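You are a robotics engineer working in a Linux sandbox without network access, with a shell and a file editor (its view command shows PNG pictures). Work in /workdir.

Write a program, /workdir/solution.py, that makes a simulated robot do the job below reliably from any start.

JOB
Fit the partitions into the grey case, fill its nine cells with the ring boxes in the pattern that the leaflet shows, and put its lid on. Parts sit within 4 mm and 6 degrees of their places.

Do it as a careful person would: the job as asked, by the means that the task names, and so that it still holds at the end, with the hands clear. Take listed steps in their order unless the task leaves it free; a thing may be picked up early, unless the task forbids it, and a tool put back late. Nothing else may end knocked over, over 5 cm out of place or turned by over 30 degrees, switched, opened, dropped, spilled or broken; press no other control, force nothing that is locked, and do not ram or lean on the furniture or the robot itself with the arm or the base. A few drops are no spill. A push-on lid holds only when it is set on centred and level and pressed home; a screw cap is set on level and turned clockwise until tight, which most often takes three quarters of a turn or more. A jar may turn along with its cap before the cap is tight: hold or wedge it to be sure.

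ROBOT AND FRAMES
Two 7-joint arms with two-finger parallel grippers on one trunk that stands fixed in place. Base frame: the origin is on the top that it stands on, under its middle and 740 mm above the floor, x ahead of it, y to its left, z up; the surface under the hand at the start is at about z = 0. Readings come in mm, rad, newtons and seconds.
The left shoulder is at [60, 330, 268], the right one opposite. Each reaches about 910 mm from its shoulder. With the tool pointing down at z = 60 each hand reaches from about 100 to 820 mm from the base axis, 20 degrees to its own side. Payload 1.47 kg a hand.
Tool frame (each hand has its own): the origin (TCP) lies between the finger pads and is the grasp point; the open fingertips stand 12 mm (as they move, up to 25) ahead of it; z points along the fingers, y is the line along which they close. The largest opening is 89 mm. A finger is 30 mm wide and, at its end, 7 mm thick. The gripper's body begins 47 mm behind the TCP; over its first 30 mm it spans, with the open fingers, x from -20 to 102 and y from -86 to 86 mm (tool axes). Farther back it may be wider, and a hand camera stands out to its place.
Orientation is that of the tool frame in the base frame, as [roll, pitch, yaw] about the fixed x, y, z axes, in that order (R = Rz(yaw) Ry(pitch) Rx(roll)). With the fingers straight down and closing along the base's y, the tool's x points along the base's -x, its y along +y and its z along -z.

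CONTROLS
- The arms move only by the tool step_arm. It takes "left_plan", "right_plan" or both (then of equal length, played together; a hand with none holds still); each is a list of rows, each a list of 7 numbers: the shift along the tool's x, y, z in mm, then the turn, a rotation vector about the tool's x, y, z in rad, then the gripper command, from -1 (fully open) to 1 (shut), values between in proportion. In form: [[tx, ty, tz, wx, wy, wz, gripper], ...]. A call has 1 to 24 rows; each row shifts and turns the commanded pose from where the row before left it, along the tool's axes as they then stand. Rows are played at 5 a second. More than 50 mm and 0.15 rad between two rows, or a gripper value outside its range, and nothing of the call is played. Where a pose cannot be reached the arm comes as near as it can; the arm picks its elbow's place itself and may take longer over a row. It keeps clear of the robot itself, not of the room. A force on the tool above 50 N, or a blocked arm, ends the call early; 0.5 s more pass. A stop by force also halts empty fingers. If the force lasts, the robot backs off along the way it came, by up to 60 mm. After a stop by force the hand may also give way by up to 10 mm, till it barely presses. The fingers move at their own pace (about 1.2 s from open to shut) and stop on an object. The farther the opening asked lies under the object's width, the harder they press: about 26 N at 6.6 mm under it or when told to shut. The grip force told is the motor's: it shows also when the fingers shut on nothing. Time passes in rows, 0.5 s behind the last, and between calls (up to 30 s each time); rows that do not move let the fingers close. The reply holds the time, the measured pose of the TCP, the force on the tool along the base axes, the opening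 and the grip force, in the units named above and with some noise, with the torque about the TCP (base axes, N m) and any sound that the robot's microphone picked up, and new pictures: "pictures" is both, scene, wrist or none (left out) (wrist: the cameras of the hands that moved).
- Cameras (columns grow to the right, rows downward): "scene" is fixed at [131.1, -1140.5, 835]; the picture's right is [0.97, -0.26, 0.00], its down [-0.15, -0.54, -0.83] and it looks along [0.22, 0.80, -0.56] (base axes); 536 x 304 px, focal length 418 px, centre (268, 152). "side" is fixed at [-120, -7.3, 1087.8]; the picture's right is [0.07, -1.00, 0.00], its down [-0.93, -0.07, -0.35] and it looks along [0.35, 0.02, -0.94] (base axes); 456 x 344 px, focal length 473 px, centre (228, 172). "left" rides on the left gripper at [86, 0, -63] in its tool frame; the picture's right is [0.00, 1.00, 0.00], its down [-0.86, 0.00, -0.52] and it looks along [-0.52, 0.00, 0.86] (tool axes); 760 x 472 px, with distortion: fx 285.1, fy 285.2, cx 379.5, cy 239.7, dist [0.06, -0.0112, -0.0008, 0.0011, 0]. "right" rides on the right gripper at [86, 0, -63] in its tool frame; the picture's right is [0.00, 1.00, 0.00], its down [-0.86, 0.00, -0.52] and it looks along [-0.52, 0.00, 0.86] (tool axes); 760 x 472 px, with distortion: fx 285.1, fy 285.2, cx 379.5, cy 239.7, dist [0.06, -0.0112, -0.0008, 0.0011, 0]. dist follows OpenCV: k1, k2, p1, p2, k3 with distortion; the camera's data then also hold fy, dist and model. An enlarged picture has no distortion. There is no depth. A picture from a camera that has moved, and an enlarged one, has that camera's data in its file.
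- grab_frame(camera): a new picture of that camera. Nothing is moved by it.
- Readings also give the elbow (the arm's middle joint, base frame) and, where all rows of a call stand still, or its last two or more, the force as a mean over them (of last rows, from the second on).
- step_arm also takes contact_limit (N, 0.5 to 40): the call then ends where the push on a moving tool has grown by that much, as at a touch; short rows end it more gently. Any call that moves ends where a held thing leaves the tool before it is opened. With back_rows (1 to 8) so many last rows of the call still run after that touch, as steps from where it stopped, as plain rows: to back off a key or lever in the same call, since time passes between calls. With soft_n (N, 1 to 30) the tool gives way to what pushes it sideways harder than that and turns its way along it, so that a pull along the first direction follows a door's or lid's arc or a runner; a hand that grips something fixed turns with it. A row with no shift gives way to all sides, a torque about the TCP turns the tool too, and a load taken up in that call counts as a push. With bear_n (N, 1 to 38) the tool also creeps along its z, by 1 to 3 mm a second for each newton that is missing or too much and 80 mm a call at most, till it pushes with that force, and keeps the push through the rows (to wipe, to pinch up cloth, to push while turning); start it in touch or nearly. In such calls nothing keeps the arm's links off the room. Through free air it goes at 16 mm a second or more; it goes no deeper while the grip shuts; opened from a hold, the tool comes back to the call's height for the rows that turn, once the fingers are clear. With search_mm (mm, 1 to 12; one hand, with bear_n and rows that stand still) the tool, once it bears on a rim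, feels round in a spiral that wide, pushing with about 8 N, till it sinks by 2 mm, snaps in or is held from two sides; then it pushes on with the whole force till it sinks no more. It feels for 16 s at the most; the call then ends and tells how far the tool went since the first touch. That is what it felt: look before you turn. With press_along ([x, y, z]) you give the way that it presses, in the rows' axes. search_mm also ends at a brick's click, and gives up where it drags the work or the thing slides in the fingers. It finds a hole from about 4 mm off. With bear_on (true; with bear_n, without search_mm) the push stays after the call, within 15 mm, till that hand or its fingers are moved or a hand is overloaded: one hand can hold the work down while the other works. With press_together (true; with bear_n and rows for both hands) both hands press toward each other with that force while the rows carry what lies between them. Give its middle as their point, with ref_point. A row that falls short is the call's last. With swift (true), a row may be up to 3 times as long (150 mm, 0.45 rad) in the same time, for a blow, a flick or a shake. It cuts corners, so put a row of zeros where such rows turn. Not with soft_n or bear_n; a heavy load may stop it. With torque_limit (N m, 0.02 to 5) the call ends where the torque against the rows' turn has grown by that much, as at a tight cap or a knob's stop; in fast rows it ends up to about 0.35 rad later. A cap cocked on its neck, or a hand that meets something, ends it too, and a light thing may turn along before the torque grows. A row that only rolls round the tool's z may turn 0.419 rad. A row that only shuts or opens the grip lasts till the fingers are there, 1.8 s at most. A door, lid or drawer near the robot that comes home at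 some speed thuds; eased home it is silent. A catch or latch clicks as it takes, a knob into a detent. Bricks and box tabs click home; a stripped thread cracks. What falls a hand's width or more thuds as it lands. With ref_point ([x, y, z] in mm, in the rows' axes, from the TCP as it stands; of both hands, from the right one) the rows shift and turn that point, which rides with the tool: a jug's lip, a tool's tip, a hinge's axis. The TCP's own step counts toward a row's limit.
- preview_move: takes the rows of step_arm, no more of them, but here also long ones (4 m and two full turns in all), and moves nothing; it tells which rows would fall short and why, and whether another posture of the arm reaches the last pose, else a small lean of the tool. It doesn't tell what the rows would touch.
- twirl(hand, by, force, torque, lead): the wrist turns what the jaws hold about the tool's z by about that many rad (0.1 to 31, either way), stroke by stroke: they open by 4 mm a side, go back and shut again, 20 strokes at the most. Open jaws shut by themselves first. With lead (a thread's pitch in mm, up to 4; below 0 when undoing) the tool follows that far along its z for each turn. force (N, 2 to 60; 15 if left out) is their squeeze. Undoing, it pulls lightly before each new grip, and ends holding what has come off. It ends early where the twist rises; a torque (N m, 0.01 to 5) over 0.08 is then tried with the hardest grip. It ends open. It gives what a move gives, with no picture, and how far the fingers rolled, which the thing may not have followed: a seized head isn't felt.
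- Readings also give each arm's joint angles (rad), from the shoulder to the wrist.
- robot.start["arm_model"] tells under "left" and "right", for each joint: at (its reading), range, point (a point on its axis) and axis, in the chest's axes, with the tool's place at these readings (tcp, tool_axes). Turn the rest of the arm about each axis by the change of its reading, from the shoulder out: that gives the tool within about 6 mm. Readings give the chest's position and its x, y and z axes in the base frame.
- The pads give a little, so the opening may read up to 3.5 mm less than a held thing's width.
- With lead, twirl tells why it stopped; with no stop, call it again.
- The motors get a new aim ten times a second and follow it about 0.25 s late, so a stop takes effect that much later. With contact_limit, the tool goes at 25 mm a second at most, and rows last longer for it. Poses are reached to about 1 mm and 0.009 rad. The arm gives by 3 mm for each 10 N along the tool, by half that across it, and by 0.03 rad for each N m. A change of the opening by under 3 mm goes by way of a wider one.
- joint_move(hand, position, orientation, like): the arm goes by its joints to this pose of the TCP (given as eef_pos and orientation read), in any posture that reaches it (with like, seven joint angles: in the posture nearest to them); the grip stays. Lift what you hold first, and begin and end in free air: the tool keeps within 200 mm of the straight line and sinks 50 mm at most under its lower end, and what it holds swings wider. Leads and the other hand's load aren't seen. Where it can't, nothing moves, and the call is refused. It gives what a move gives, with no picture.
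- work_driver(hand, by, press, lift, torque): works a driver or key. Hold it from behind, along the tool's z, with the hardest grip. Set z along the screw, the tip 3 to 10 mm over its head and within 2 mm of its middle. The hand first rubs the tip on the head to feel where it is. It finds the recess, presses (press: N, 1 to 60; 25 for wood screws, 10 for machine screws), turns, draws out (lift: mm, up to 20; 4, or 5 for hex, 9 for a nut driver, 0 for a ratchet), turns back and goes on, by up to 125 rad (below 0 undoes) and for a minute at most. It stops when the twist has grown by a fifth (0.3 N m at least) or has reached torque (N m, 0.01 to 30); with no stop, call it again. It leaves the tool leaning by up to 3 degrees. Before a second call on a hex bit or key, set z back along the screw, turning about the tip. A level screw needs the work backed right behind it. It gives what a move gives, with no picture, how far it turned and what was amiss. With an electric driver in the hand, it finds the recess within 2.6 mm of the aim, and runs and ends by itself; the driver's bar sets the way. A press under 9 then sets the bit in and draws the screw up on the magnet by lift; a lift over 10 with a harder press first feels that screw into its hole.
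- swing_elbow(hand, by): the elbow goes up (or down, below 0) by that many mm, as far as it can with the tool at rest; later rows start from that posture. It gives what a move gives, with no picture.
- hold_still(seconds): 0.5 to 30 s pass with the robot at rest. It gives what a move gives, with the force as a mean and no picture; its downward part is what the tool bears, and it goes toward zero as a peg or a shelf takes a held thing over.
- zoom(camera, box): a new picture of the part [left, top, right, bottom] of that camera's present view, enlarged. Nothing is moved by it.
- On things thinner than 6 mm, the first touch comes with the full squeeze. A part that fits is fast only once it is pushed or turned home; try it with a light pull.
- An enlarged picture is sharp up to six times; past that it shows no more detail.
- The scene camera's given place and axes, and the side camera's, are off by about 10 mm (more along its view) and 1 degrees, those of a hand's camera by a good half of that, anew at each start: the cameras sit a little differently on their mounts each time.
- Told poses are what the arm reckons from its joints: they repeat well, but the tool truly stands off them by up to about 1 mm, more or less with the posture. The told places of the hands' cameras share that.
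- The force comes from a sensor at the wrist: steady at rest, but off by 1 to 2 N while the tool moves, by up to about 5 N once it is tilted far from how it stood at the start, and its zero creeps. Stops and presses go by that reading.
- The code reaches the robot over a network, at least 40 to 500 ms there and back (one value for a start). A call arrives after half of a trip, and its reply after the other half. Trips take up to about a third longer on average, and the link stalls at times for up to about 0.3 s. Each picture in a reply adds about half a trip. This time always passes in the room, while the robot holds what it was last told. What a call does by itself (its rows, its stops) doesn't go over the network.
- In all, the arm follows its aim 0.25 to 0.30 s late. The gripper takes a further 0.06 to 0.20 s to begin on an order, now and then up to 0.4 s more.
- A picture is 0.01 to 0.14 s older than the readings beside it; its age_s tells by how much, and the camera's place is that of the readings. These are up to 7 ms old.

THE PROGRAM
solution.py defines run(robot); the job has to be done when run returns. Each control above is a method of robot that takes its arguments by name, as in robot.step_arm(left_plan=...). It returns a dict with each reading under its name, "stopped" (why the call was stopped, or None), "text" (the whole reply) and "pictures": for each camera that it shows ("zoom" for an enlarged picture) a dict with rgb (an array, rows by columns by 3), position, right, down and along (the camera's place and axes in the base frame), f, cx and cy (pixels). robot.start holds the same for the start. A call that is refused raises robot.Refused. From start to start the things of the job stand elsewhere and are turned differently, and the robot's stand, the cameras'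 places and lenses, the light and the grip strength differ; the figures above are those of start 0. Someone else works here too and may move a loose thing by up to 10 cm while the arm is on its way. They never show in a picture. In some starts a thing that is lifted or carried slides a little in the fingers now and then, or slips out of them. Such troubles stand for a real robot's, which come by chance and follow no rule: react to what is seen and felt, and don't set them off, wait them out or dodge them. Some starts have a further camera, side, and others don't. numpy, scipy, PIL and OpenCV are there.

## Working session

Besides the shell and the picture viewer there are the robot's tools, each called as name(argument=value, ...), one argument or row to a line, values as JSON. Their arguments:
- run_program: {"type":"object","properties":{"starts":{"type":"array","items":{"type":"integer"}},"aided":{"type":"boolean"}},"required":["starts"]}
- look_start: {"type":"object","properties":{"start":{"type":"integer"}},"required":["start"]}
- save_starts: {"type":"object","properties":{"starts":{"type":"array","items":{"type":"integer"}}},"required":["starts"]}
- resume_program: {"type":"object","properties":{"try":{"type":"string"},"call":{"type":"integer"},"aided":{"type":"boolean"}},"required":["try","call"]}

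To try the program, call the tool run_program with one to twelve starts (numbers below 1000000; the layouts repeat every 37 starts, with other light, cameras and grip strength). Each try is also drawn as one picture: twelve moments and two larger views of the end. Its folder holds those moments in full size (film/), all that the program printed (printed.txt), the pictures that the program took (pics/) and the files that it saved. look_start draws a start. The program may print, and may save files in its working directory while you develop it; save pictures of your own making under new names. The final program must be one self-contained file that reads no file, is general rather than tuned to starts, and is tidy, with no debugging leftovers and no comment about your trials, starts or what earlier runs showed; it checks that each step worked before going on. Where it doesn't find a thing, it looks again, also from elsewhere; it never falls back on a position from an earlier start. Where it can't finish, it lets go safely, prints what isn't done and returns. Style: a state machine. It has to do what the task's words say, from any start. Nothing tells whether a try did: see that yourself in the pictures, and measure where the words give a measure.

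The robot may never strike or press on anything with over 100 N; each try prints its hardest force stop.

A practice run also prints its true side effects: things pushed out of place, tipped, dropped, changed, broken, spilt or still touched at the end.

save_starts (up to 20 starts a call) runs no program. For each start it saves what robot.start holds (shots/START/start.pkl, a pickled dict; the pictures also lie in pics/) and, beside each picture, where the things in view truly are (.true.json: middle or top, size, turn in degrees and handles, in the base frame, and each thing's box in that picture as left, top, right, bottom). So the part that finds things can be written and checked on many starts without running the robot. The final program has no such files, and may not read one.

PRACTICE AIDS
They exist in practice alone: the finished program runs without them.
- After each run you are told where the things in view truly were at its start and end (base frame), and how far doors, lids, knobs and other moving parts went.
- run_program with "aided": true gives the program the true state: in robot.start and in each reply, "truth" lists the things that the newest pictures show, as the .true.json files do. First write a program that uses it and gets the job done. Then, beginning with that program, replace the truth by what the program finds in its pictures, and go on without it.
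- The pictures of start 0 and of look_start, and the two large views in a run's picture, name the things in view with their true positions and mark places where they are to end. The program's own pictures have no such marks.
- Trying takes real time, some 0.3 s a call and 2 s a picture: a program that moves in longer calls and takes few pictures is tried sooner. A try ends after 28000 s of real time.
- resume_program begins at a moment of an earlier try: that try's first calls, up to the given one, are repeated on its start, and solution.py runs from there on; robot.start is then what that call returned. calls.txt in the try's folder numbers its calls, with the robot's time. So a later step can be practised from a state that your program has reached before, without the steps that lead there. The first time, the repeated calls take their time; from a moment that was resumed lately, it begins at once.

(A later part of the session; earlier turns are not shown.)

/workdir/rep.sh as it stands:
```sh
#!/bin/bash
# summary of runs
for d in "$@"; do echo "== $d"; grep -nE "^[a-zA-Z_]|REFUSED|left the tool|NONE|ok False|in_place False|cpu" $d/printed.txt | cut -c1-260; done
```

```bash
cd /workdir; ./rep.sh runs/014_*; grep -h "lowered" runs/014_*/printed.txt | awk '{printf "%s ",$3}'
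```

```text
== runs/014_start38
53:    cpu 21.4
150:    measure blue ring box: None NONE
152:approach: the blue ring box is not where it was
406:The case is packed and its lid is on.
407:END t 454 calls 230 pics 66 cpu 41
== runs/014_start49
60:    cpu 22.5
94:    #40 stopped step_arm: stopped in row 6 (left hand): the held thing left the tool; the commanded pose is now the measured one pos [ 229.7 -352.6   77.8] F [ 0.2  0.4 -0.5] w 0.0
95:grasp: the long partition is not between the fingers
124:approach: the left arm was stopped on its way
328:    case ok False moved [0. 0.] 0.00 err [-0.  -0.7] 0.20
390:    in_place False: [ 5.5 -0.7  0. ] yaw 0.3 tilt 0.0
394:    in_place False: [ 5.6 -0.9  0. ] yaw 0.3 tilt 0.0
396:    in_place False: [ 4.8 -1.1  0. ] yaw 0.4 tilt 0.0
398:    in_place False: [ 4.7 -0.8  0. ] yaw 0.2 tilt 0.0
400:    in_place False: [ 4.1 -1.1  0. ] yaw 0.3 tilt 0.0
402:    in_place False: [3.2 1.  0. ] yaw 0.1 tilt 0.0
408:    in_place False: [ 5.5 -0.7  0. ] yaw 0.3 tilt 0.0
416:reach: the blue ring box is no longer between the fingers
419:    in_place False: [ 5.2 -1.9  0. ] yaw 0.4 tilt 0.0
443:    in_place False: [ 3.  -1.1  0. ] yaw 0.4 tilt 0.0
519:The case is packed and its lid is on.
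520:END t 505 calls 279 pics 79 cpu 49
== runs/014_start53
59:    cpu 23.7
70:    #25 stopped step_arm: stopped in row 6 (left hand): the held thing left the tool; the commanded pose is now the measured one pos [ 212.3 -352.5   76.7] F [-0.4 -0.4  0.4] w 0.0
71:grasp: the long partition is not between the fingers
132:    in_place False: [ 1.3  0.7 12.3] yaw -0.3 tilt 6.3
133:verify: the long partition does not sit right
136:    in_place False: [ 1.3  0.7 12.3] yaw -0.3 tilt 6.3
236:reach: the green ring box is no longer between the fingers
242:    measure green ring box: None NONE
244:approach: the green ring box is not where it was
454:    measure red ring box: None NONE
486:The case is packed and its lid is on.
487:END t 528 calls 283 pics 77 cpu 52
0.2 -0.2 0.1 -0.0 -0.5 -0.6 -0.6 0.5 0.1 0.0 -0.3 -1.2 -0.3 1.1 -0.2 -0.3 0.0 0.1 -0.5 -0.6 -0.5 0.4 -0.6 0.1 -0.5 -0.7 -0.4 -0.5 -0.9 0.5 -0.1 9.5 9.3 9.1 9.0 0.9 0.1 0.1 -0.6 -0.4 -0.4 0.5 0.2 1.2 0.4 -1.0 -0.6 1.3 
```

View /workdir/runs/014_start53/film.png

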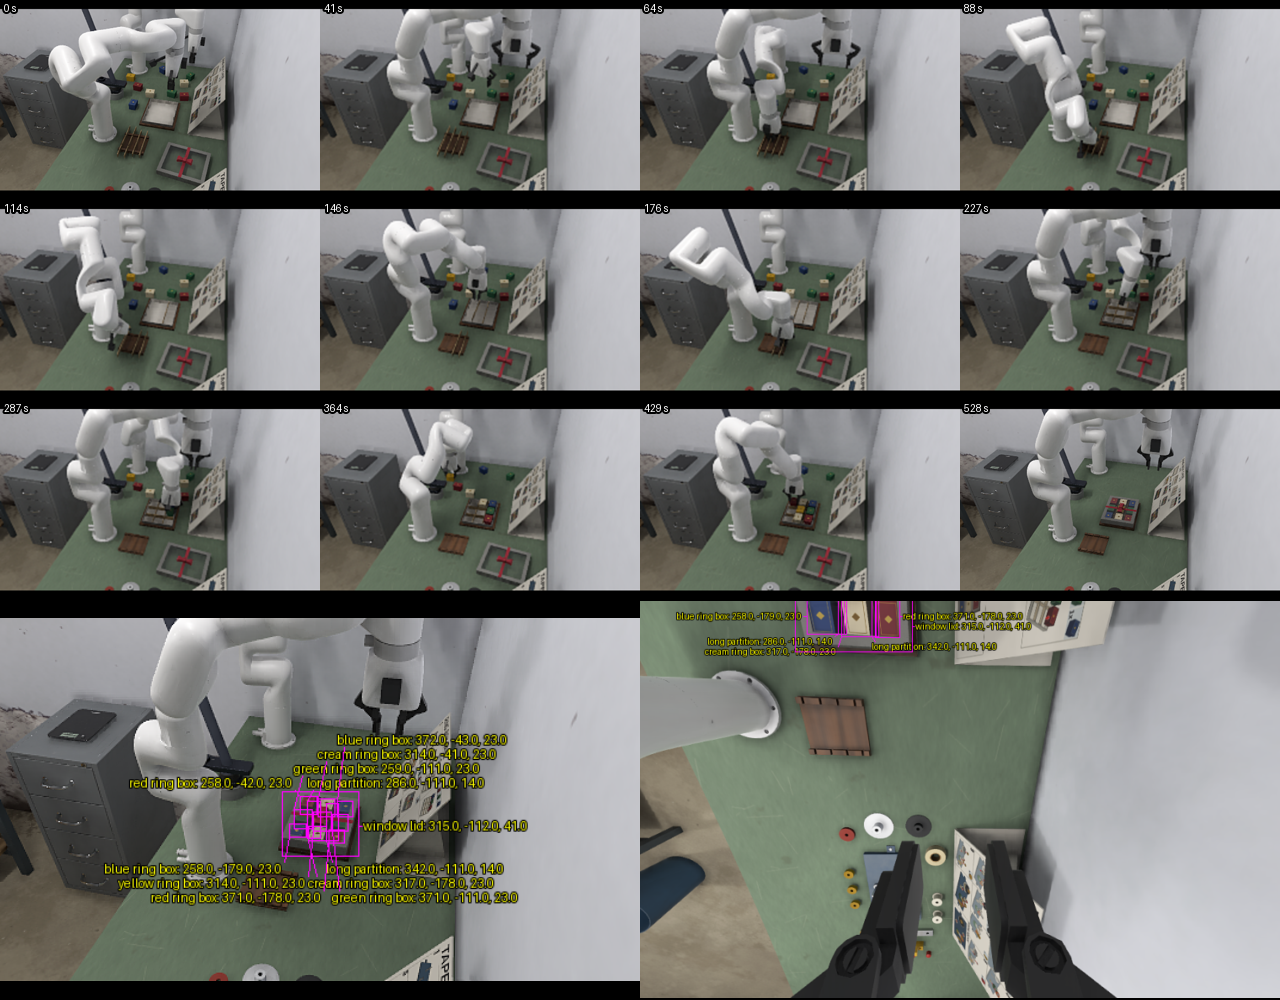

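```bash
cd /workdir; sed -n '88,135p;320,332p;378,446p' runs/014_start49/printed.txt | sed 's/the force on the tool changed by as much as was asked; the commanded pose now lies on the row.s line, as far along as the tool got/contact/' | cut -c1-250
```

```text
    measure long partition: [ 229.1 -365.1   17. ] yaw -90.2 tilt 0.0 err [ 0.1 -0.1  0. ] yaw -0.2
    saw 0, known 13
[81s #36] reach
    pic 13 call 38 tool [ 229.5 -353.4   39.2]
    measure long partition: [ 229.4 -365.    17. ] yaw -90.0 tilt 0.0 err [ 0.4 -0.   0. ] yaw -0.0
[85s #38] grasp
    #40 stopped step_arm: stopped in row 6 (left hand): the held thing left the tool; the commanded pose is now the measured one pos [ 229.7 -352.6   77.8] F [ 0.2  0.4 -0.5] w 0.0
grasp: the long partition is not between the fingers
[89s #40] recover
[92s #42] choose
    -> long partition at (-28, 0) in the case: left cost 4.3 from [ 229.1 -365.1   17. ] yaw -90.2 tilt 0.0 grasp [ 7.1 -0.  24.6] w 3 open 14.0 tilt 14
[92s #42] approach
    pic 14 call 44 tool [ 228.8 -373.   117. ]
    measure long partition: [ 229.7 -366.2   17. ] yaw -90.3 tilt 0.0 err [ 0.7 -2.2  0. ] yaw -0.3
    saw 0, known 13
[96s #44] reach
    pic 15 call 46 tool [ 229.3 -373.8   41.4]
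    measure long partition: [ 229.5 -366.4   17. ] yaw -90.3 tilt 0.0 err [ 0.5 -2.4  0. ] yaw -0.3
[100s #46] grasp
[104s #48] carry
[108s #49] line_up
    pic 16 call 51 tool [ 339.1 -104.5   70.4]
    held: [ 338.3 -111.7   46.4] yaw 89.7 tilt 0.4 err [ 0.3 -0.7  0.4] yaw -0.3 vs expected [-0.4  0.8  0. ] yaw -0.1 tilt 0.0
    case ok True moved [ 0.  -0.1] 0.04 err [-0.2 -0.4] -0.09
[110s #51] set_partition
    #52 stopped step_arm: stopped in row 15 (left hand): contact pos [ 338.1 -103.9   37.7] F [-0.3  0.6 -0.1] w 3.1
    lowered: gap -0.3 F [-0.3  0.6 -0.1] T [-7. -5.  0.]
[114s #52] release
[117s #54] verify
    pic 17 call 56 tool [ 399.3 -103.7   97.6]
    case ok True moved [0. 0.] 0.02 err [-0.2 -0.4] -0.07
    in_place True: [-0.6  0.1  0.9] yaw -0.1 tilt 0.7
[118s #56] choose
    -> short partition at (0, 34) in the case: right cost 2.7 from [ 330.5 -357.6   17. ] yaw -90.1 tilt 0.0 grasp [ 0.   0.  21.7] w 3 open 14.0 tilt 0
[118s #56] approach
    #57 stopped joint_move: stopped (left hand): the arm was blocked (forearm on something outside); the commanded pose is now the measured one pos [484.7 349.5 498.7] F [ 0.2  0.1 -0.1] w 8.2
approach: the left arm was stopped on its way
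[125s #57] recover
[125s #57] choose
    -> short partition at (0, 34) in the case: right cost 2.0 from [ 330.5 -357.6   17. ] yaw -90.1 tilt 0.0 grasp [ 0.   0.  21.7] w 3 open 14.0 tilt 0
[125s #57] approach
    pic 18 call 60 tool [ 331.6 -357.4  113.1]
    measure short partition: [ 331.1 -356.5   17. ] yaw -90.0 tilt 0.0 err [1.1 0.5 0. ] yaw -0.0
    saw 0, known 13
[129s #60] reach
    pic 19 call 62 tool [ 332.1 -356.2   38.9]
    measure short partition: [ 332.2 -356.1   17. ] yaw -89.7 tilt 0.0 err [2.2 0.9 0. ] yaw 0.3
[134s #62] grasp
    saw 1, known 14
[344s #184] reach
    pic 52 call 186 tool [399.7 325.1  49.3]
[348s #186] grasp
[354s #188] carry
[356s #189] line_up
    pic 53 call 191 tool [308.9 -42.8 104.1]
    held: [309.6 -42.   74. ] yaw 90.0 tilt 0.5 err [ 0.6 -1.  -0. ] yaw 0.0 vs expected [ 1.4 -0.8 -0.8] yaw -0.1 tilt 0.3
    case ok False moved [0. 0.] 0.00 err [-0.  -0.7] 0.20
[357s #191] set_box
    #192 stopped step_arm: stopped in row 16 (left hand): contact pos [309.1 -43.8  52.6] F [-0.1 -0.1  0.8] w 39.4
    lowered: gap -0.5 F [-0.1 -0.1  0.8] T [ 7. -3.  1.]
[361s #192] release
[404s #220] release
[408s #222] verify
    pic 62 call 223 tool [ 308.7 -181.5  113.6]
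    case ok True moved [-0.1 -0.3] 0.01 err [ 0.3 -1.9] -0.00
    measure blue ring box: [ 309. -181.   23.] yaw 90.0 tilt 0.0 err [ 1. -1.  0.] yaw -0.0
    in_place True: [-1.1  1.2  0. ] yaw -0.0 tilt 0.0
[408s #223] choose
    -> lid at (0, 0) in the case: right cost 2.1 from [ 531.5 -428.    14. ] yaw 117.3 tilt 0.0 grasp [ 0.   0.  41.5] w 22.0 open 40.0 tilt 0
[408s #223] inspect
    pic 63 call 227 tool [ 376.5 -120.4  171.1]
    case ok True moved [-0.1 -1.7] 0.13 err [ 0.2 -3.6] 0.13
    measure blue ring box: [422.7 -40.   23. ] yaw -89.6 tilt 0.0 err [-0.3  1.   0. ] yaw 0.4
    in_place False: [ 5.5 -0.7  0. ] yaw 0.3 tilt 0.0
    measure green ring box: [ 423.3 -111.4   23. ] yaw -89.8 tilt 0.0 err [0.3 0.6 0. ] yaw 0.2
    in_place True: [ 2.1 -1.1  0. ] yaw 0.1 tilt 0.0
    measure red ring box: [ 423.2 -175.9   23. ] yaw -89.5 tilt 0.0 err [1.2 1.1 0. ] yaw 0.5
    in_place False: [ 5.6 -0.9  0. ] yaw 0.3 tilt 0.0
    measure cream ring box: [367.1 -40.8  23. ] yaw 90.5 tilt 0.0 err [0.1 0.2 0. ] yaw 0.5
    in_place False: [ 4.8 -1.1  0. ] yaw 0.4 tilt 0.0
    measure yellow ring box: [ 367.  -108.9   23. ] yaw -89.7 tilt 0.0 err [1.  0.1 0. ] yaw 0.3
    in_place False: [ 4.7 -0.8  0. ] yaw 0.2 tilt 0.0
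    measure cream ring box: [ 367.4 -177.5   23. ] yaw 90.4 tilt 0.0 err [0.4 0.5 0. ] yaw 0.4
    in_place False: [ 4.1 -1.1  0. ] yaw 0.3 tilt 0.0
    measure red ring box: [309.  -42.5  23. ] yaw 90.2 tilt 0.0 err [-0.   0.5  0. ] yaw 0.2
    in_place False: [3.2 1.  0. ] yaw 0.1 tilt 0.0
    measure green ring box: [ 310.7 -111.7   23. ] yaw 89.9 tilt 0.0 err [0.7 0.3 0. ] yaw -0.1
    in_place True: [ 2.  -0.5  0. ] yaw -0.2 tilt 0.0
    measure blue ring box: [ 309.1 -179.2   23. ] yaw 90.2 tilt 0.0 err [1.1 0.8 0. ] yaw 0.2
    in_place True: [2.5 1.3 0. ] yaw 0.1 tilt 0.0
[414s #227] choose
    in_place False: [ 5.5 -0.7  0. ] yaw 0.3 tilt 0.0
    -> blue ring box at (56, 68) in the case: right cost 3.8 from [422.7 -40.   23. ] yaw -89.6 tilt 0.0 grasp [ 0.   0.  37.8] w 40.0 open 48.0 tilt 0
[414s #227] approach
    pic 64 call 230 tool [424.4 -39.3 136.2]
    measure blue ring box: [423.9 -40.3  23. ] yaw -89.4 tilt 0.0 err [0.9 0.7 0. ] yaw 0.6
    saw 7, known 14
[418s #230] reach
    pic 65 call 232 tool [425.  -40.   60.9]
reach: the blue ring box is no longer between the fingers
[423s #232] recover
[425s #233] choose
    in_place False: [ 5.2 -1.9  0. ] yaw 0.4 tilt 0.0
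    -> blue ring box at (56, 68) in the case: right cost 3.8 from [423.9 -40.3  23. ] yaw -89.4 tilt 0.0 grasp [ 0.   0.  37.8] w 40.0 open 48.0 tilt 0
[425s #233] approach
    pic 66 call 235 tool [424.7 -41.1 136. ]
    measure blue ring box: [422.8 -40.6  23. ] yaw -89.5 tilt 0.0 err [-0.2  0.4  0. ] yaw 0.5
    saw 6, known 14
[429s #235] reach
    pic 67 call 237 tool [422.9 -41.9  61.4]
[433s #237] grasp
[439s #239] carry
[440s #240] line_up
    pic 68 call 242 tool [422.9 -46.9 113.3]
    held: [422.5 -45.1  74.4] yaw -89.9 tilt 0.6 err [-0.5  0.9 -0.6] yaw 0.1 vs expected [-1.3 -0.5 -0.8] yaw -0.1 tilt 0.4
    case ok True moved [-0.1  2.9] -0.03 err [ 0.1 -0.6] 0.10
[440s #242] set_box
    #243 stopped step_arm: stopped in row 16 (right hand): contact pos [422.5 -43.6  61.5] F [ 0.1 -0.4  1.3] w 39.4
    lowered: gap -0.5 F [ 0.1 -0.4  1.3] T [ 8.  2. -1.]
[444s #243] release
[447s #245] verify
    pic 69 call 246 tool [422.5 -45.1 121.6]
    case ok True moved [-0.1 -0.3] -0.03 err [ 0.  -0.9] 0.07
    measure blue ring box: [422.8 -44.   23. ] yaw -90.0 tilt 0.0 err [-0.2  0.   0. ] yaw -0.0
    in_place True: [-1.1 -0.9  0. ] yaw -0.1 tilt 0.0
[447s #246] choose
    in_place False: [ 3.  -1.1  0. ] yaw 0.4 tilt 0.0
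    -> red ring box at (56, -68) in the case: right cost 4.0 from [ 423.2 -175.9   23. ] yaw -89.5 tilt 0.0 grasp [ 0.   0.  37.8] w 40.0 open 48.0 tilt 0
[447s #246] approach
    pic 70 call 249 tool [ 424.6 -175.4  135.9]
```

```bash
cd /workdir; sed -n '60,165p' runs/014_start53/printed.txt | sed 's/the force on the tool changed by as much as was asked; the commanded pose now lies on the row.s line, as far along as the tool got/contact/' | cut -c1-250
```

```text
[46s #18] choose
    -> long partition at (28, 0) in the case: left cost 5.4 from [ 214.3 -365.1   17. ] yaw -89.9 tilt 0.0 grasp [-12.    0.   21.7] w 3 open 14.0 tilt 0
[46s #18] approach
    pic 8 call 21 tool [ 212.1 -353.4  113. ]
    measure long partition: [ 212.8 -364.3   17. ] yaw -89.8 tilt 0.0 err [-0.2  0.7  0. ] yaw 0.2
    saw 0, known 12
[60s #21] reach
    pic 9 call 23 tool [ 211.7 -352.4   38.9]
    measure long partition: [ 212.8 -364.    17. ] yaw -89.8 tilt 0.0 err [-0.2  1.   0. ] yaw 0.2
[64s #23] grasp
    #25 stopped step_arm: stopped in row 6 (left hand): the held thing left the tool; the commanded pose is now the measured one pos [ 212.3 -352.5   76.7] F [-0.4 -0.4  0.4] w 0.0
grasp: the long partition is not between the fingers
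[68s #25] recover
[71s #27] choose
    -> long partition at (28, 0) in the case: right cost 6.3 from [ 212.8 -364.3   17. ] yaw -89.8 tilt 0.0 grasp [19.  -0.  25.7] w 3 open 14.0 tilt 26
[71s #27] approach
    pic 10 call 32 tool [ 211.2 -383.   117.3]
    measure long partition: [ 212.1 -364.5   17. ] yaw -89.5 tilt 0.0 err [-0.9 -0.5  0. ] yaw 0.5
    saw 0, known 12
[84s #32] reach
    pic 11 call 34 tool [ 211.  -383.7   42.7]
    measure long partition: [ 212.2 -365.3   17. ] yaw -89.8 tilt 0.0 err [-0.8 -1.3  0. ] yaw 0.2
[88s #34] grasp
[93s #36] carry
[96s #37] line_up
    pic 12 call 39 tool [342.8 -90.6  72. ]
    held: [ 342.7 -109.    45.9] yaw 89.9 tilt 0.4 err [-0.3  1.  -0.1] yaw -0.1 vs expected [0.7 0.2 0. ] yaw -0.0 tilt 0.0
    case ok True moved [-0.4 -1.1] -0.06 err [-0.5 -0.4] 0.10
[97s #39] set_partition
    #40 stopped step_arm: stopped in row 15 (right hand): contact pos [343.  -91.3  40.1] F [-0.2  1.2  1.3] w 2.8
    lowered: gap -0.1 F [-0.2  1.2  1.3] T [-1. -6.  6.]
[102s #40] release
[104s #42] verify
    pic 13 call 44 tool [282.  -93.3  99.5]
    case ok True moved [ 0.2 -1. ] 0.08 err [-0.2 -1.5] 0.18
    in_place True: [1.  0.8 1.9] yaw 0.1 tilt 0.5
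[106s #44] choose
[106s #44] search
    pic 14 call 46 tool [ 201.  -369.8  240. ]
    saw 4, known 13
      blue ring box [142.8 -86.3  20. ] err [ 0.8 -2.3  0. ] yaw 0.1
      long partition [ 179.7 -366.1   17. ] err [ 0.7 -1.1  0. ] yaw -0.1
      short partition [ 281.4 -366.1   17. ] err [ 0.4 -1.1  0. ] yaw 0.1
      short partition [ 247.4 -366.1   17. ] err [ 0.4 -1.1  0. ] yaw 0.1
[108s #46] choose
    -> long partition at (-28, 0) in the case: right cost 6.9 from [ 179.7 -366.1   17. ] yaw -90.1 tilt 0.0 grasp [20.7 -0.  25.8] w 3 open 14.0 tilt 36
[108s #46] approach
    pic 15 call 49 tool [ 179.1 -387.3  117.5]
    measure long partition: [ 178.2 -367.1   17. ] yaw -89.9 tilt 0.0 err [-0.8 -2.1  0. ] yaw 0.1
    saw 0, known 13
[114s #49] reach
    pic 16 call 51 tool [ 176.2 -387.8   42.2]
    measure long partition: [ 178.2 -366.7   17. ] yaw -89.8 tilt 0.0 err [-0.8 -1.7  0. ] yaw 0.2
[119s #51] grasp
[124s #53] carry
[130s #58] line_up
    pic 17 call 60 tool [286.4 -91.3  71.2]
    held: [ 286.7 -112.    45.5] yaw 90.3 tilt 0.3 err [-0.3  2.  -0.5] yaw 0.3 vs expected [ 0.  -0.2  0. ] yaw 0.2 tilt 0.0
    case ok True moved [-0.4  1.1] 0.17 err [-0.6 -0.4] 0.36
[132s #60] set_partition
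    #61 stopped step_arm: stopped in row 12 (right hand): contact pos [286.2 -89.5  49. ] F [-0.4  0.4  1.8] w 2.8
    lowered: gap 9.5 F [-0.4  0.4  1.8] T [-10.  -2.   1.]
    #62 stopped step_arm: stopped in row 4 (right hand): contact pos [285.9 -89.2  49. ] F [-0.1  1.4  1.1] w 2.8
    lowered: gap 9.3 F [-0.1  1.4  1.1] T [-19.   2.  -2.]
    #63 stopped step_arm: stopped in row 4 (right hand): contact pos [286.1 -88.1  48.7] F [-0.4 -0.6  3.6] w 2.8
    lowered: gap 9.1 F [-0.4 -0.6  3.6] T [-4.  3. -2.]
    #64 stopped step_arm: stopped in row 4 (right hand): contact pos [286.1 -88.3  48.7] F [-0.5  0.7  1.9] w 2.8
    lowered: gap 9.0 F [-0.5  0.7  1.9] T [-6. -1.  3.]
[139s #64] release
[142s #66] verify
    pic 18 call 68 tool [346.6 -88.4 108.5]
    case ok True moved [ 0.7 -0.7] -0.17 err [ 0.1 -1. ] 0.18
    in_place False: [ 1.3  0.7 12.3] yaw -0.3 tilt 6.3
verify: the long partition does not sit right
[144s #68] recover
[144s #68] choose
    in_place False: [ 1.3  0.7 12.3] yaw -0.3 tilt 6.3
    -> long partition at (-28, 0) in the case: right cost 1.4 from [ 286.3 -109.8   26.3] yaw 89.9 tilt 6.3 grasp [12.  -0.  21.7] w 3 open 14.0 tilt 0
[144s #68] approach
    pic 19 call 71 tool [286.1 -95.9 121.4]
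    measure long partition: [ 285.8 -110.6   26.4] yaw 90.4 tilt 6.3 err [-0.2  0.4  0.4] yaw 0.4
    saw 1, known 13
[146s #71] reach
    pic 20 call 73 tool [285.1 -97.2  46.1]
    measure long partition: [ 285.4 -110.6   26.4] yaw 90.1 tilt 6.3 err [-0.6  0.4  0.4] yaw 0.1
[151s #73] grasp
[156s #75] carry
[157s #76] line_up
    pic 21 call 78 tool [ 286.7 -100.2   67.7]
    held: [ 286.3 -111.2   46. ] yaw 89.6 tilt 0.2 err [-0.7  0.8  0. ] yaw -0.4 vs expected [0.9 0.4 0. ] yaw -0.4 tilt 0.0
    case ok True moved [-1.1  1. ] 0.18 err [-1.  0.] 0.37
[158s #78] set_partition
    #79 stopped step_arm: stopped in row 15 (right hand): contact pos [286.3 -98.8  36.6] F [ 0.  -0.4  1.6] w 3.2
    lowered: gap 0.9 F [ 0.  -0.4  1.6] T [14. -1. -1.]
[162s #79] release
[165s #81] verify
    pic 22 call 83 tool [346.8 -99.3  95.9]
    case ok True moved [ 0.4 -0.2] -0.04 err [-0.6 -0.2] 0.33
    in_place True: [-0.4  0.1  1.5] yaw -0.1 tilt 0.4
[166s #83] choose
    -> short partition at (0, 34) in the case: right cost 3.1 from [ 281.4 -366.1   17. ] yaw -89.9 tilt 0.0 grasp [ 0.   0.  21.7] w 3 open 14.0 tilt 0
[166s #83] approach
    pic 23 call 86 tool [ 280.7 -365.7  113.1]
    measure short partition: [ 281.5 -365.6   17. ] yaw -89.6 tilt 0.0 err [ 0.5 -0.6  0. ] yaw 0.4
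    saw 0, known 13
[172s #86] reach
```

```bash
cd /workdir && ls && wc -l src/*.py && cat mkdev.sh mkfinal.sh rep.sh && ls runs | tail -20
```

```text
dev.py
e1.py
e2.py
e3.py
e4.py
e5.py
e6.py
e7.py
e8.py
fake.py
mk.sh
mk2.sh
mk3.sh
mkdev.sh
mkfinal.sh
mont.py
pics
rep.sh
runs
shots
solution.py
src
start0
t1.py
t_a.py
t_b.py
t_b2.py
t_box.py
t_c.py
t_cal.py
t_d.py
t_e.py
t_f.py
t_flat.py
t_ik.py
t_m2.py
t_meas.py
t_plan.py
t_sk.py
tail.py
tmp
tools.py
xlib.py
  107 src/a_geom.py
   94 src/b_kin.py
  167 src/c_room.py
   91 src/d_arm.py
  190 src/e_parts.py
  101 src/f_plan.py
  153 src/g_view.py
  155 src/h_fit.py
   78 src/i_see.py
   78 src/j_boxes.py
  104 src/k_flat.py
   80 src/l_survey.py
  443 src/m_job.py
 1841 total
#!/bin/bash
cd /workdir; cat src/[a-m]_*.py tail.py > solution.py; python -m pyflakes solution.py 2>/dev/null; python -c "import ast;ast.parse(open('solution.py').read())"
#!/bin/bash
cd /workdir; cat src/[a-m]_*.py > solution.py; python -c "import ast;ast.parse(open('solution.py').read())"
#!/bin/bash
# summary of runs
for d in "$@"; do echo "== $d"; grep -nE "^[a-zA-Z_]|REFUSED|left the tool|NONE|ok False|in_place False|cpu" $d/printed.txt | cut -c1-260; done
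002_start1
004_start0
005_start0
006_start2
007_start0
008_start0
009_start0
010_start15
010_start16
010_start2
010_start20
010_start6
010_start7
011_start7
012_start0
013_start16
014_start38
014_start49
014_start53
```

```bash
cd /workdir && cat src/a_*.py src/b_*.py src/c_*.py src/d_*.py
```

```text
"""Packs the ring box case: partitions, nine ring boxes, lid."""
import functools
import itertools
import math

import cv2
import numpy as np
from scipy.optimize import least_squares
from scipy.spatial.transform import Rotation

# Lengths are in mm, angles in rad, places in the base frame unless a name says otherwise.

UP = np.array([0.0, 0.0, 1.0])


# ---------------------------------------------------------------- poses

def rot(vector):
    return cv2.Rodrigues(np.asarray(vector, float).reshape(3, 1))[0]


def rotvec(matrix):
    skew = np.array([matrix[2, 1] - matrix[1, 2], matrix[0, 2] - matrix[2, 0], matrix[1, 0] - matrix[0, 1]]) / 2
    sine, cosine = math.sqrt(skew @ skew), (np.trace(matrix) - 1) / 2
    if cosine < 0:
        return Rotation.from_matrix(matrix).as_rotvec()
    return skew * (math.atan2(sine, cosine) / sine if sine > 1e-9 else 1.0)


def pose(position=(0, 0, 0), matrix=None):
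    result = np.eye(4)
    result[:3, 3] = position
    if matrix is not None:
        result[:3, :3] = matrix
    return result


def flat_pose(x, y, z, yaw):
    return pose((x, y, z), rot((0, 0, yaw)))


def nudge(six):
    """The pose made of a shift and a rotation vector."""
    return pose(six[:3], rot(six[3:6]))


def inverse(p):
    return pose(-p[:3, :3].T @ p[:3, 3], p[:3, :3].T)


def apply(p, points):
    return np.asarray(points, float) @ p[:3, :3].T + p[:3, 3]


def shifted(p, shift):
    return pose(p[:3, 3] + shift, p[:3, :3])


def raised(p, height):
    return shifted(p, UP * height)


def yaw_of(p):
    return math.atan2(p[1, 0], p[0, 0])


def tilt_of(p):
    return math.acos(min(1.0, max(-1.0, p[2, 2])))


def wrap(angle, period=2 * math.pi):
    return (angle + period / 2) % period - period / 2


def apart(a, b):
    """Distance and angle between two poses."""
    return np.linalg.norm(a[:3, 3] - b[:3, 3]), np.linalg.norm(rotvec(a[:3, :3].T @ b[:3, :3]))


def turned_like(place, other):
    """Every part looks the same after half a turn: of its two poses, the one that is nearer to the other pose."""
    return place if place[:3, 0] @ other[:3, 0] >= 0 else place @ flat_pose(0, 0, 0, math.pi)


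def levelled(p, z=None):
    return flat_pose(p[0, 3], p[1, 3], p[2, 3] if z is None else z, yaw_of(p))


def camera_pose(picture):
    left, _, right = np.linalg.svd(np.array([picture["right"], picture["down"], picture["along"]], float).T)
    return pose(picture["position"], left @ right)


def tool_down(yaw, lean=0.0):
    """Fingers down; the camera sits on the side opposite to yaw, and lean swings the fingers away from it."""
    return rot((0, 0, yaw)) @ rot((0, -lean, 0)) @ np.diag([-1.0, 1.0, -1.0])


def line_points(a, b, spacing):
    a, b = np.asarray(a, float), np.asarray(b, float)
    count = max(2, int(round(np.linalg.norm(b - a) / spacing)) + 1)
    return a + np.linspace(0, 1, count)[:, None] * (b - a)


def rectangle(half_x, half_y, z):
    return np.array([[half_x, half_y, z], [-half_x, half_y, z], [-half_x, -half_y, z], [half_x, -half_y, z]], float)


# ---------------------------------------------------------------- arm kinematics

def turns(axis, angles):
    """A stack of rotations about y (axis 1) or z (axis 2)."""
    angles = np.asarray(angles, float)
    i, j = (axis + 1) % 3, (axis + 2) % 3
    result = np.zeros(angles.shape + (3, 3))
    result[..., axis, axis] = 1
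    result[..., i, i] = result[..., j, j] = np.cos(angles)
    result[..., j, i] = np.sin(angles)
    result[..., i, j] = -result[..., j, i]
    return result


class Chain:
    """One arm. With all joints at zero it stands upright and its axes run along z, y, z, y, z, y, z."""

    def __init__(self, model, chest):
        frame, points, axes = pose(chest), [], []
        for point, axis, at in zip(model["point"], model["axis"], model["at"]):
            axis = np.array(axis) / np.linalg.norm(axis)
            points.append(apply(frame, point))
            axes.append(frame[:3, :3] @ axis)
            frame = frame @ pose(point) @ pose(matrix=rot(-axis * at)) @ pose(-np.array(point))
        plane = np.array([1.0, 0.0, 1.0])
        self.sign = np.array([np.sign(axis[2 - i % 2]) for i, axis in enumerate(axes)])
        self.low, self.high = np.array(model["range"]).T
        self.shoulder = points[0]
        self.upper = (points[3] - points[0]) * plane
        self.fore = (points[4] - points[3]) * plane
        self.hand = (apply(frame, model["tcp"]) - points[4]) * plane
        self.mount = np.round(frame[:3, :3] @ np.array(model["tool_axes"]).T)

    def forward(self, joints):
        """Link rotations (n, 7, 3, 3) and the places of elbow, wrist and TCP for a stack of postures."""
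        angles = np.atleast_2d(joints) * self.sign
        links = list(itertools.accumulate((turns(2 - i % 2, angles[:, i]) for i in range(7)), np.matmul))
        elbow = self.shoulder + links[2] @ self.upper
        wrist = elbow + links[3] @ self.fore
        return np.stack(links, 1), elbow, wrist, wrist + links[5] @ self.hand

    def tool(self, joints):
        links, _, _, tcp = self.forward(joints)
        return pose(tcp[0], links[0, 6] @ self.mount)

    def postures(self, target, margin=0.04):
        """All postures that reach the pose, sampled along the last joint."""
        last = np.arange(self.low[6], self.high[6], 0.025)
        sixth = target[:3, :3] @ self.mount.T @ turns(2, -last)
        span = target[:3, 3] - sixth @ self.hand - self.shoulder
        length = np.linalg.norm(span, axis=1)
        along, hinge = span / length[:, None], sixth[:, :, 1]
        a, b = np.linalg.norm(self.upper), np.linalg.norm(self.fore)
        found = []
        with np.errstate(invalid="ignore", divide="ignore"):
            bend = (np.arccos((length ** 2 - a * a - b * b) / (2 * a * b))
                    + math.atan2(self.upper[0], self.upper[2]) - math.atan2(self.fore[0], self.fore[2]))
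            inner = self.upper + turns(1, bend) @ self.fore
            slant = np.arctan2(inner[:, 0], inner[:, 2])
            overlap = (hinge * along).sum(1)
            size = np.sqrt(1 - overlap ** 2)
            first = (hinge - overlap[:, None] * along) / size[:, None]
            swivel = np.arccos(-overlap / (size * np.tan(bend - slant)))
            for side in (1, -1):
                across = np.cos(swivel)[:, None] * first + side * np.sin(swivel)[:, None] * np.cross(along, first)
                third = np.stack([across, np.cross(along, across), along], 2) @ turns(1, -slant)
                rest = (third @ turns(1, bend)).transpose(0, 2, 1) @ sixth
                for lean in (1, -1):
                    found.append(np.stack([
                        np.arctan2(lean * third[:, 1, 2], lean * third[:, 0, 2]), lean * np.arccos(third[:, 2, 2]),
                        np.arctan2(lean * third[:, 2, 1], -lean * third[:, 2, 0]), bend,
                        np.arctan2(-rest[:, 0, 1], rest[:, 1, 1]), np.arctan2(-rest[:, 2, 0], rest[:, 2, 2]),
                        last], 1) * self.sign)
            found = np.concatenate(found)
            return found[((found > self.low + margin) & (found < self.high - margin)).all(1)]

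    def follow(self, joints, target):
        """The posture that small joint steps lead to on the way to a nearby pose; None if it is out of reach."""
        joints = np.array(joints, float)
        for _ in range(40):
            links, elbow, wrist, tcp = (part[0] for part in self.forward(joints))
            error = np.r_[(target[:3, 3] - tcp) / 300, rotvec(target[:3, :3] @ (links[6] @ self.mount).T)]
            size = np.linalg.norm(error)
            if size < 2e-4:
                return joints
            axes = np.array([links[i][:, 2 - i % 2] for i in range(7)]) * self.sign[:, None]
            levers = tcp - np.array([self.shoulder] * 3 + [elbow, wrist, wrist, tcp])
            jacobian = np.hstack([np.cross(axes, levers) / 300, axes]).T
            joints += jacobian.T @ np.linalg.solve(jacobian @ jacobian.T + 1e-4 * np.eye(6), error * min(1, 0.12 / size))
            if (joints < self.low).any() or (joints > self.high).any():
                break
        return None


# ---------------------------------------------------------------- clearance

MAX_OPENING = 88.8
# link, joint that it is measured from (shoulder, elbow, wrist), x, y, z, radius; the left arm is the mirror image
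ARM_BALLS = np.array([
    (0, 0, 0, 0, -262, 62), (0, 0, 0, 0, -200, 48), (0, 0, 0, 0, -150, 48), (0, 0, 0, 0, -100, 48),
    (0, 0, 0, 0, -50, 48), (0, 0, 0, 0, 0, 52), (1, 0, 0, 70, 0, 54), (1, 0, 0, 65, 95, 54), (1, 0, 0, 0, 110, 50),
    (1, 0, 0, 0, 180, 48), (2, 1, -52, 0, -50, 48), (2, 1, 0, 0, 0, 52), (3, 1, 0, -70, 0, 52),
    (3, 1, -72, -65, 65, 52), (3, 1, -77, 0, 75, 50), (3, 1, -77, 0, 160, 45), (4, 2, 0, -20, -130, 40),
    (4, 2, 0, -55, -75, 38), (4, 2, 0, -62, 0, 44), (5, 2, 0, 0, 0, 52), (5, 2, -76, 0, -15, 44),
    (5, 2, -76, 0, 35, 42), (5, 2, -76, 0, 85, 42)], float)
FOOT, FAR_LINKS = slice(0, 7), slice(16, None)
POST_BALLS = np.array([(0, 0, 25, 52), (25, 0, 90, 38), (-45, 0, 90, 48), (-120, 0, 810, 80)]
                      + [(*p, 32) for p in line_points((-40, 0, 130), (-150, 0, 720), 50)], float)


def tip_reach(opening):
    """How far the fingertips stand ahead of the TCP."""
    return float(np.interp(opening, (0, 22, 40, 53, 67, 89), (24.6, 25.0, 24.0, 22.3, 19.4, 14.5)))


def tool_balls(opening):
    """Fingers, gripper and camera as balls (x, y, z, radius) in the tool frame."""
    y, z = opening / 2, tip_reach(opening)
    finger = [(x, y + dy, z - dz, 1) for x in (-14, -5, 5, 14) for dy, dz in ((1, 1), (6, 1), (1, 11), (13, 8.7))]
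    finger += [(x, y + 7, z - dz, 7) for x in (-8, 8) for dz in (24, 36)]
    finger += [(0, y + 11, z - 46, 14), (0, y + 26, z - 61, 17), (0, y / 2 + 30, -75, 20), (0, 18, -105, 36)]
    finger = np.array(finger, float)
    rest = [(0, 0, -140, 42), (86, 0, -71, 25), (70, 0, -105, 18), (48, 0, -130, 18)]
    return np.vstack([finger, finger * (1, -1, 1, 1), rest])


def hull_balls(opening):
    """The rougher shape by which the robot keeps the tool clear of itself."""
    side = np.array([(0, opening / 2, 12, 18), (0, opening / 2 + 6, -20, 20), (0, 62, -58, 26), (0, 42, -100, 40)], float)
    return np.vstack([side, side * (1, -1, 1, 1), [(0, 0, -140, 44), (86, 0, -71, 28), (55, 0, -115, 25)]])


def moved_balls(p, balls):
    return np.column_stack([apply(p, balls[:, :3]), balls[:, 3]])


def block_balls(half):
    """Points over the faces of a block, as balls of no size."""
    grid = np.array(list(itertools.product(*(np.linspace(-h, h, 2 + int(h / 16)) for h in half))))
    return np.column_stack([grid, np.zeros(len(grid))])


def ball_gap(balls, others):
    """Least gap between each set of balls in a stack and the other balls."""
    a, b = balls[..., :3], others[..., :3]
    square = (a * a).sum(-1)[..., :, None] + (b * b).sum(-1)[..., None, :] - 2 * a @ np.swapaxes(b, -1, -2)
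    return ((np.sqrt(np.abs(square)) - others[..., None, :, 3]).min(-1) - balls[..., 3]).min(-1)


def block_gap(balls, blocks):
    """Least gap between each set of balls in a stack and the blocks, given as (pose, half sizes)."""
    least = np.full(balls.shape[:-2], 1000.0)
    flat = balls.reshape(-1, 4).T.copy()
    for place, half in blocks:
        outside = np.abs(place[:3, :3].T @ (flat[:3] - place[:3, 3:])) - half[:, None]
        distance = np.sqrt((np.maximum(outside, 0) ** 2).sum(0)) + np.minimum(outside.max(0), 0)
        least = np.minimum(least, (distance - flat[3]).reshape(balls.shape[:-1]).min(-1))
    return least


def arm_balls(chain, joints):
    """The balls of the links and the poses of the tool for a stack of postures."""
    links, elbow, wrist, tcp = chain.forward(joints)
    origins = np.stack([np.broadcast_to(chain.shoulder, elbow.shape), elbow, wrist], 1)
    local = ARM_BALLS[:, 2:5] * (1, chain.sign[0], 1)
    centres = origins[:, ARM_BALLS[:, 1].astype(int)] + np.einsum(
        "nkij,kj->nki", links[:, ARM_BALLS[:, 0].astype(int)], local)
    radii = np.broadcast_to(ARM_BALLS[:, 5:], centres.shape[:2] + (1,))
    return np.concatenate([centres, radii], 2), links[:, 6] @ chain.mount, tcp


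def all_balls(chain, joints, tool):
    """The balls of the links and those of the tool for a stack of postures."""
    links, turn, tcp = arm_balls(chain, joints)
    centres = tcp[:, None] + tool[:, :3] @ turn.transpose(0, 2, 1)
    return links, np.concatenate([centres, np.broadcast_to(tool[:, 3:], centres.shape[:2] + (1,))], 2)


class Space:
    """The room that one arm has: walls, the rest of the robot, leaflet stands and low things."""

    # from the walls, the table top, the post, the arms; links and tool from the stands; tool from low things
    MARGINS = np.array([22.0, 130.0, 5.0, 26.0, 25.0, 25.0, 10.0])

    def __init__(self, chain, opening, load, walls, stands, things, other_arm):
        self.chain, self.walls, self.stands, self.things, self.other_arm = chain, walls, stands, things, other_arm
        rough = np.vstack([hull_balls(opening), load[::3]])
        self.tool, self.rough = np.vstack([rough, tool_balls(opening), load]), len(rough)

    def slack(self, joints, arm_only=False):
        """By how much each posture is clear beyond each margin."""
        links, tool = all_balls(self.chain, joints, self.tool[:self.rough] if arm_only else self.tool)
        moving, rough, fine = links[:, FOOT.stop - 1:], tool[:, :self.rough], tool[:, self.rough:]
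        both = np.concatenate([moving, rough], 1)
        arms = np.min([ball_gap(np.concatenate([links[:, FAR_LINKS], rough], 1), links[:, FOOT]),
                       ball_gap(rough, links[:, 7:18]) + 16, ball_gap(both, self.other_arm)], 0)
        gaps = [block_gap(both, self.walls), moving[:, :, 2].min(1), ball_gap(both, POST_BALLS), arms,
                block_gap(moving, self.stands)]
        if not arm_only:
            gaps += [block_gap(fine, self.stands), block_gap(fine, self.things)]
        return np.column_stack(gaps) - self.MARGINS[:len(gaps)]

    def crowding(self, joints):
        """The cost of each posture for coming near something. The robot guards itself, so that margin may be cut."""
        slack = self.slack(joints, arm_only=True)
        return np.where((slack > (0, 0, 0, -14, 0)).all(1), 2.0 * np.exp(-np.maximum(slack.min(1), -14) / 12), np.inf)

    def best_postures(self, target, near=None, count=3):
        """A few clear postures for the pose, unlike each other, as (cost, joints), the best first."""
        found = self.chain.postures(target)[::2]
        if not len(found):
            return []
        to_limit = np.minimum(found - self.chain.low, self.chain.high - found)
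        cost = ((600 - self.chain.forward(found)[1][:, 2]) / 300 + 0.25 * found[:, 2] ** 2 + 0.25 * found[:, 4] ** 2
                + 1.5 * np.exp(-to_limit / 0.2).sum(1) + 3.0 * np.exp(-np.abs(found[:, 5]) / 0.2)
                + 1.5 * np.exp(-(found[:, 3] - 0.4) / 0.25))
        if near is not None:
            cost += 0.15 * np.abs(found - near).sum(1)
        keep = cost < cost.min() + 3.5
        found, cost = found[keep], cost[keep] + self.crowding(found[keep])
        best = []
        while len(best) < count and np.isfinite(cost.min()):
            best.append((cost.min(), found[cost.argmin()]))
            cost[np.abs(found - best[-1][1]).max(1) < 0.6] = np.inf
        return best

    def passable(self, way, floor):
        for a, b in zip(way, way[1:]):
            between = line_points(a, b, 0.04)
            if (self.slack(between[::6]) < floor).any() or (self.slack(between) < floor).any():
                return False
        return True

    def route(self, start, goal, retry=0):
        """Postures to go through, by straight joint moves; None if no way is found. Each retry gives another way."""
        floor = np.minimum(0.0, self.slack(np.array([start, goal])).min(0) - 2)
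        ends = [(start, goal)]
        for height in (0, 25, 60, 130, 220):
            if height:
                lifted = [self.chain.follow(q, raised(self.chain.tool(q), height)) for q in (start, goal)]
                ends.append(tuple(old if new is None else new for old, new in zip(ends[-1], lifted)))
            a, b = ends[-1]
            low = [self.chain.tool(q)[2, 3] for q in (a, b)]
            middle = self.chain.tool((a + b) / 2)
            bowed = self.chain.follow((a + b) / 2, raised(middle, max(0.0, max(low) - middle[2, 3])))
            for way in ([start, a, b, goal], [start, a, bowed, b, goal]):
                if retry < 2 and height >= 100 * retry and all(q is not None for q in way) and self.passable(way, floor):
                    return way[1:]
        dice = np.random.default_rng(retry)
        for attempt in range(240):
            a, b = ends[attempt % len(ends)]
            spread = 0.25 + attempt / 250
            vias = [np.clip(a + (b - a) * share + dice.normal(0, spread, 7) * (1, 0.6, 1, 0.8, 0.6, 0.6, 0.6),
                            self.chain.low + 0.1, self.chain.high - 0.1)
                    for share in ((0.5,), (0.2, 0.8))[attempt % 2]]
            way = [start, a, *vias, b, goal]
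            if self.slack(np.array(vias)).min() > 10 and self.passable(way, floor):
                return way[1:]
        return None


# ---------------------------------------------------------------- moving

class Trouble(Exception):
    """A step did not work; the state that tried it may look again and retry."""


class Arm:
    """One arm with its gripper: keeps the newest readings and plays moves."""

    def __init__(self, robot, name, readings):
        self.robot, self.name, self.readings = robot, name, readings
        self.chain = Chain(robot.start["arm_model"][name], robot.start["chest position"])
        self.opening = MAX_OPENING
        self.load = np.zeros((0, 4))
        self.mount = inverse(self.pose) @ camera_pose(robot.start["pictures"][name])
        self.mount_error = np.zeros(6)
        self.calibrated = False
        self.gains = None
        self.aim = self.pose

    def reading(self, key):
        return np.array(self.readings[f"{self.name}_{key}"], float)

    @property
    def pose(self):
        return pose(self.reading("eef_pos"), Rotation.from_euler("xyz", self.reading("orientation")).as_matrix())

    @property
    def joints(self):
        return self.reading("joint angles")

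    @property
    def width(self):
        return float(self.reading("grip_width"))

    @property
    def parking(self):
        """High over its own side, with the shoulder's bulge turned to the back."""
        side = self.chain.sign[0]
        return np.array([1.45 * side, -0.1, -1.45 * side, 1.25, 0.0, 1.9, -1.6 * side]) * self.chain.sign

    def note(self, reply):
        self.readings.update(reply)
        return reply

    def play(self, rows, **options):
        command = float(np.clip(1 - 2 * self.opening / MAX_OPENING, -1, 1))
        plan = [[float(value) for value in row] + [command] for row in rows]
        return self.note(self.robot.step_arm(**{f"{self.name}_plan": plan}, **options))

    def rows_through(self, targets, step):
        rows = []
        for start, end in zip([self.aim, *targets], targets):
            turn, shift = rotvec(start[:3, :3].T @ end[:3, :3]), end[:3, 3] - start[:3, 3]
            count = math.ceil(max(1, np.linalg.norm(shift) / step, np.linalg.norm(turn) / min(0.1, step / 150)))
            rows += [np.r_[(start[:3, :3] @ rot(turn * i / count)).T @ shift / count, turn / count] for i in range(count)]
        return rows

    def glide(self, *targets, step=20.0, **options):
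        """Goes straight from pose to pose; tells whether it got to the last one."""
        rows = self.rows_through(targets, step)
        for first in range(0, len(rows), 24):
            if self.play(rows[first:first + 24], **options)["stopped"]:
                self.aim = self.pose
                return False
        distance, angle = apart(self.pose, targets[-1])
        arrived = distance < 3 and angle < 0.03
        self.aim = targets[-1] if arrived else self.pose
        return arrived

    def grip(self, opening):
        self.opening = opening
        self.play([np.zeros(6)])

    def joint_move(self, joints):
        target = self.chain.tool(joints)
        reply = self.note(self.robot.joint_move(
            hand=self.name, position=target[:3, 3].tolist(), like=np.asarray(joints).tolist(),
            orientation=Rotation.from_matrix(target[:3, :3]).as_euler("xyz").tolist()))
        self.aim = self.pose if reply["stopped"] else target
        return not reply["stopped"]

    def legs(self, start, goal):
        """Splits a joint move until the tool keeps near the straight line between the ends of each part."""
        path = self.chain.forward(start + np.linspace(0, 1, 9)[:, None] * (goal - start))[3]
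        stray = np.linalg.norm(path - (path[0] + np.linspace(0, 1, 9)[:, None] * (path[-1] - path[0])), axis=1)
        if stray.max() < 120 and path[:, 2].min() > min(path[0, 2], path[-1, 2]) - 30:
            return [goal] if np.abs(goal - start).max() > 0.004 else []
        return self.legs(start, (start + goal) / 2) + self.legs((start + goal) / 2, goal)
```

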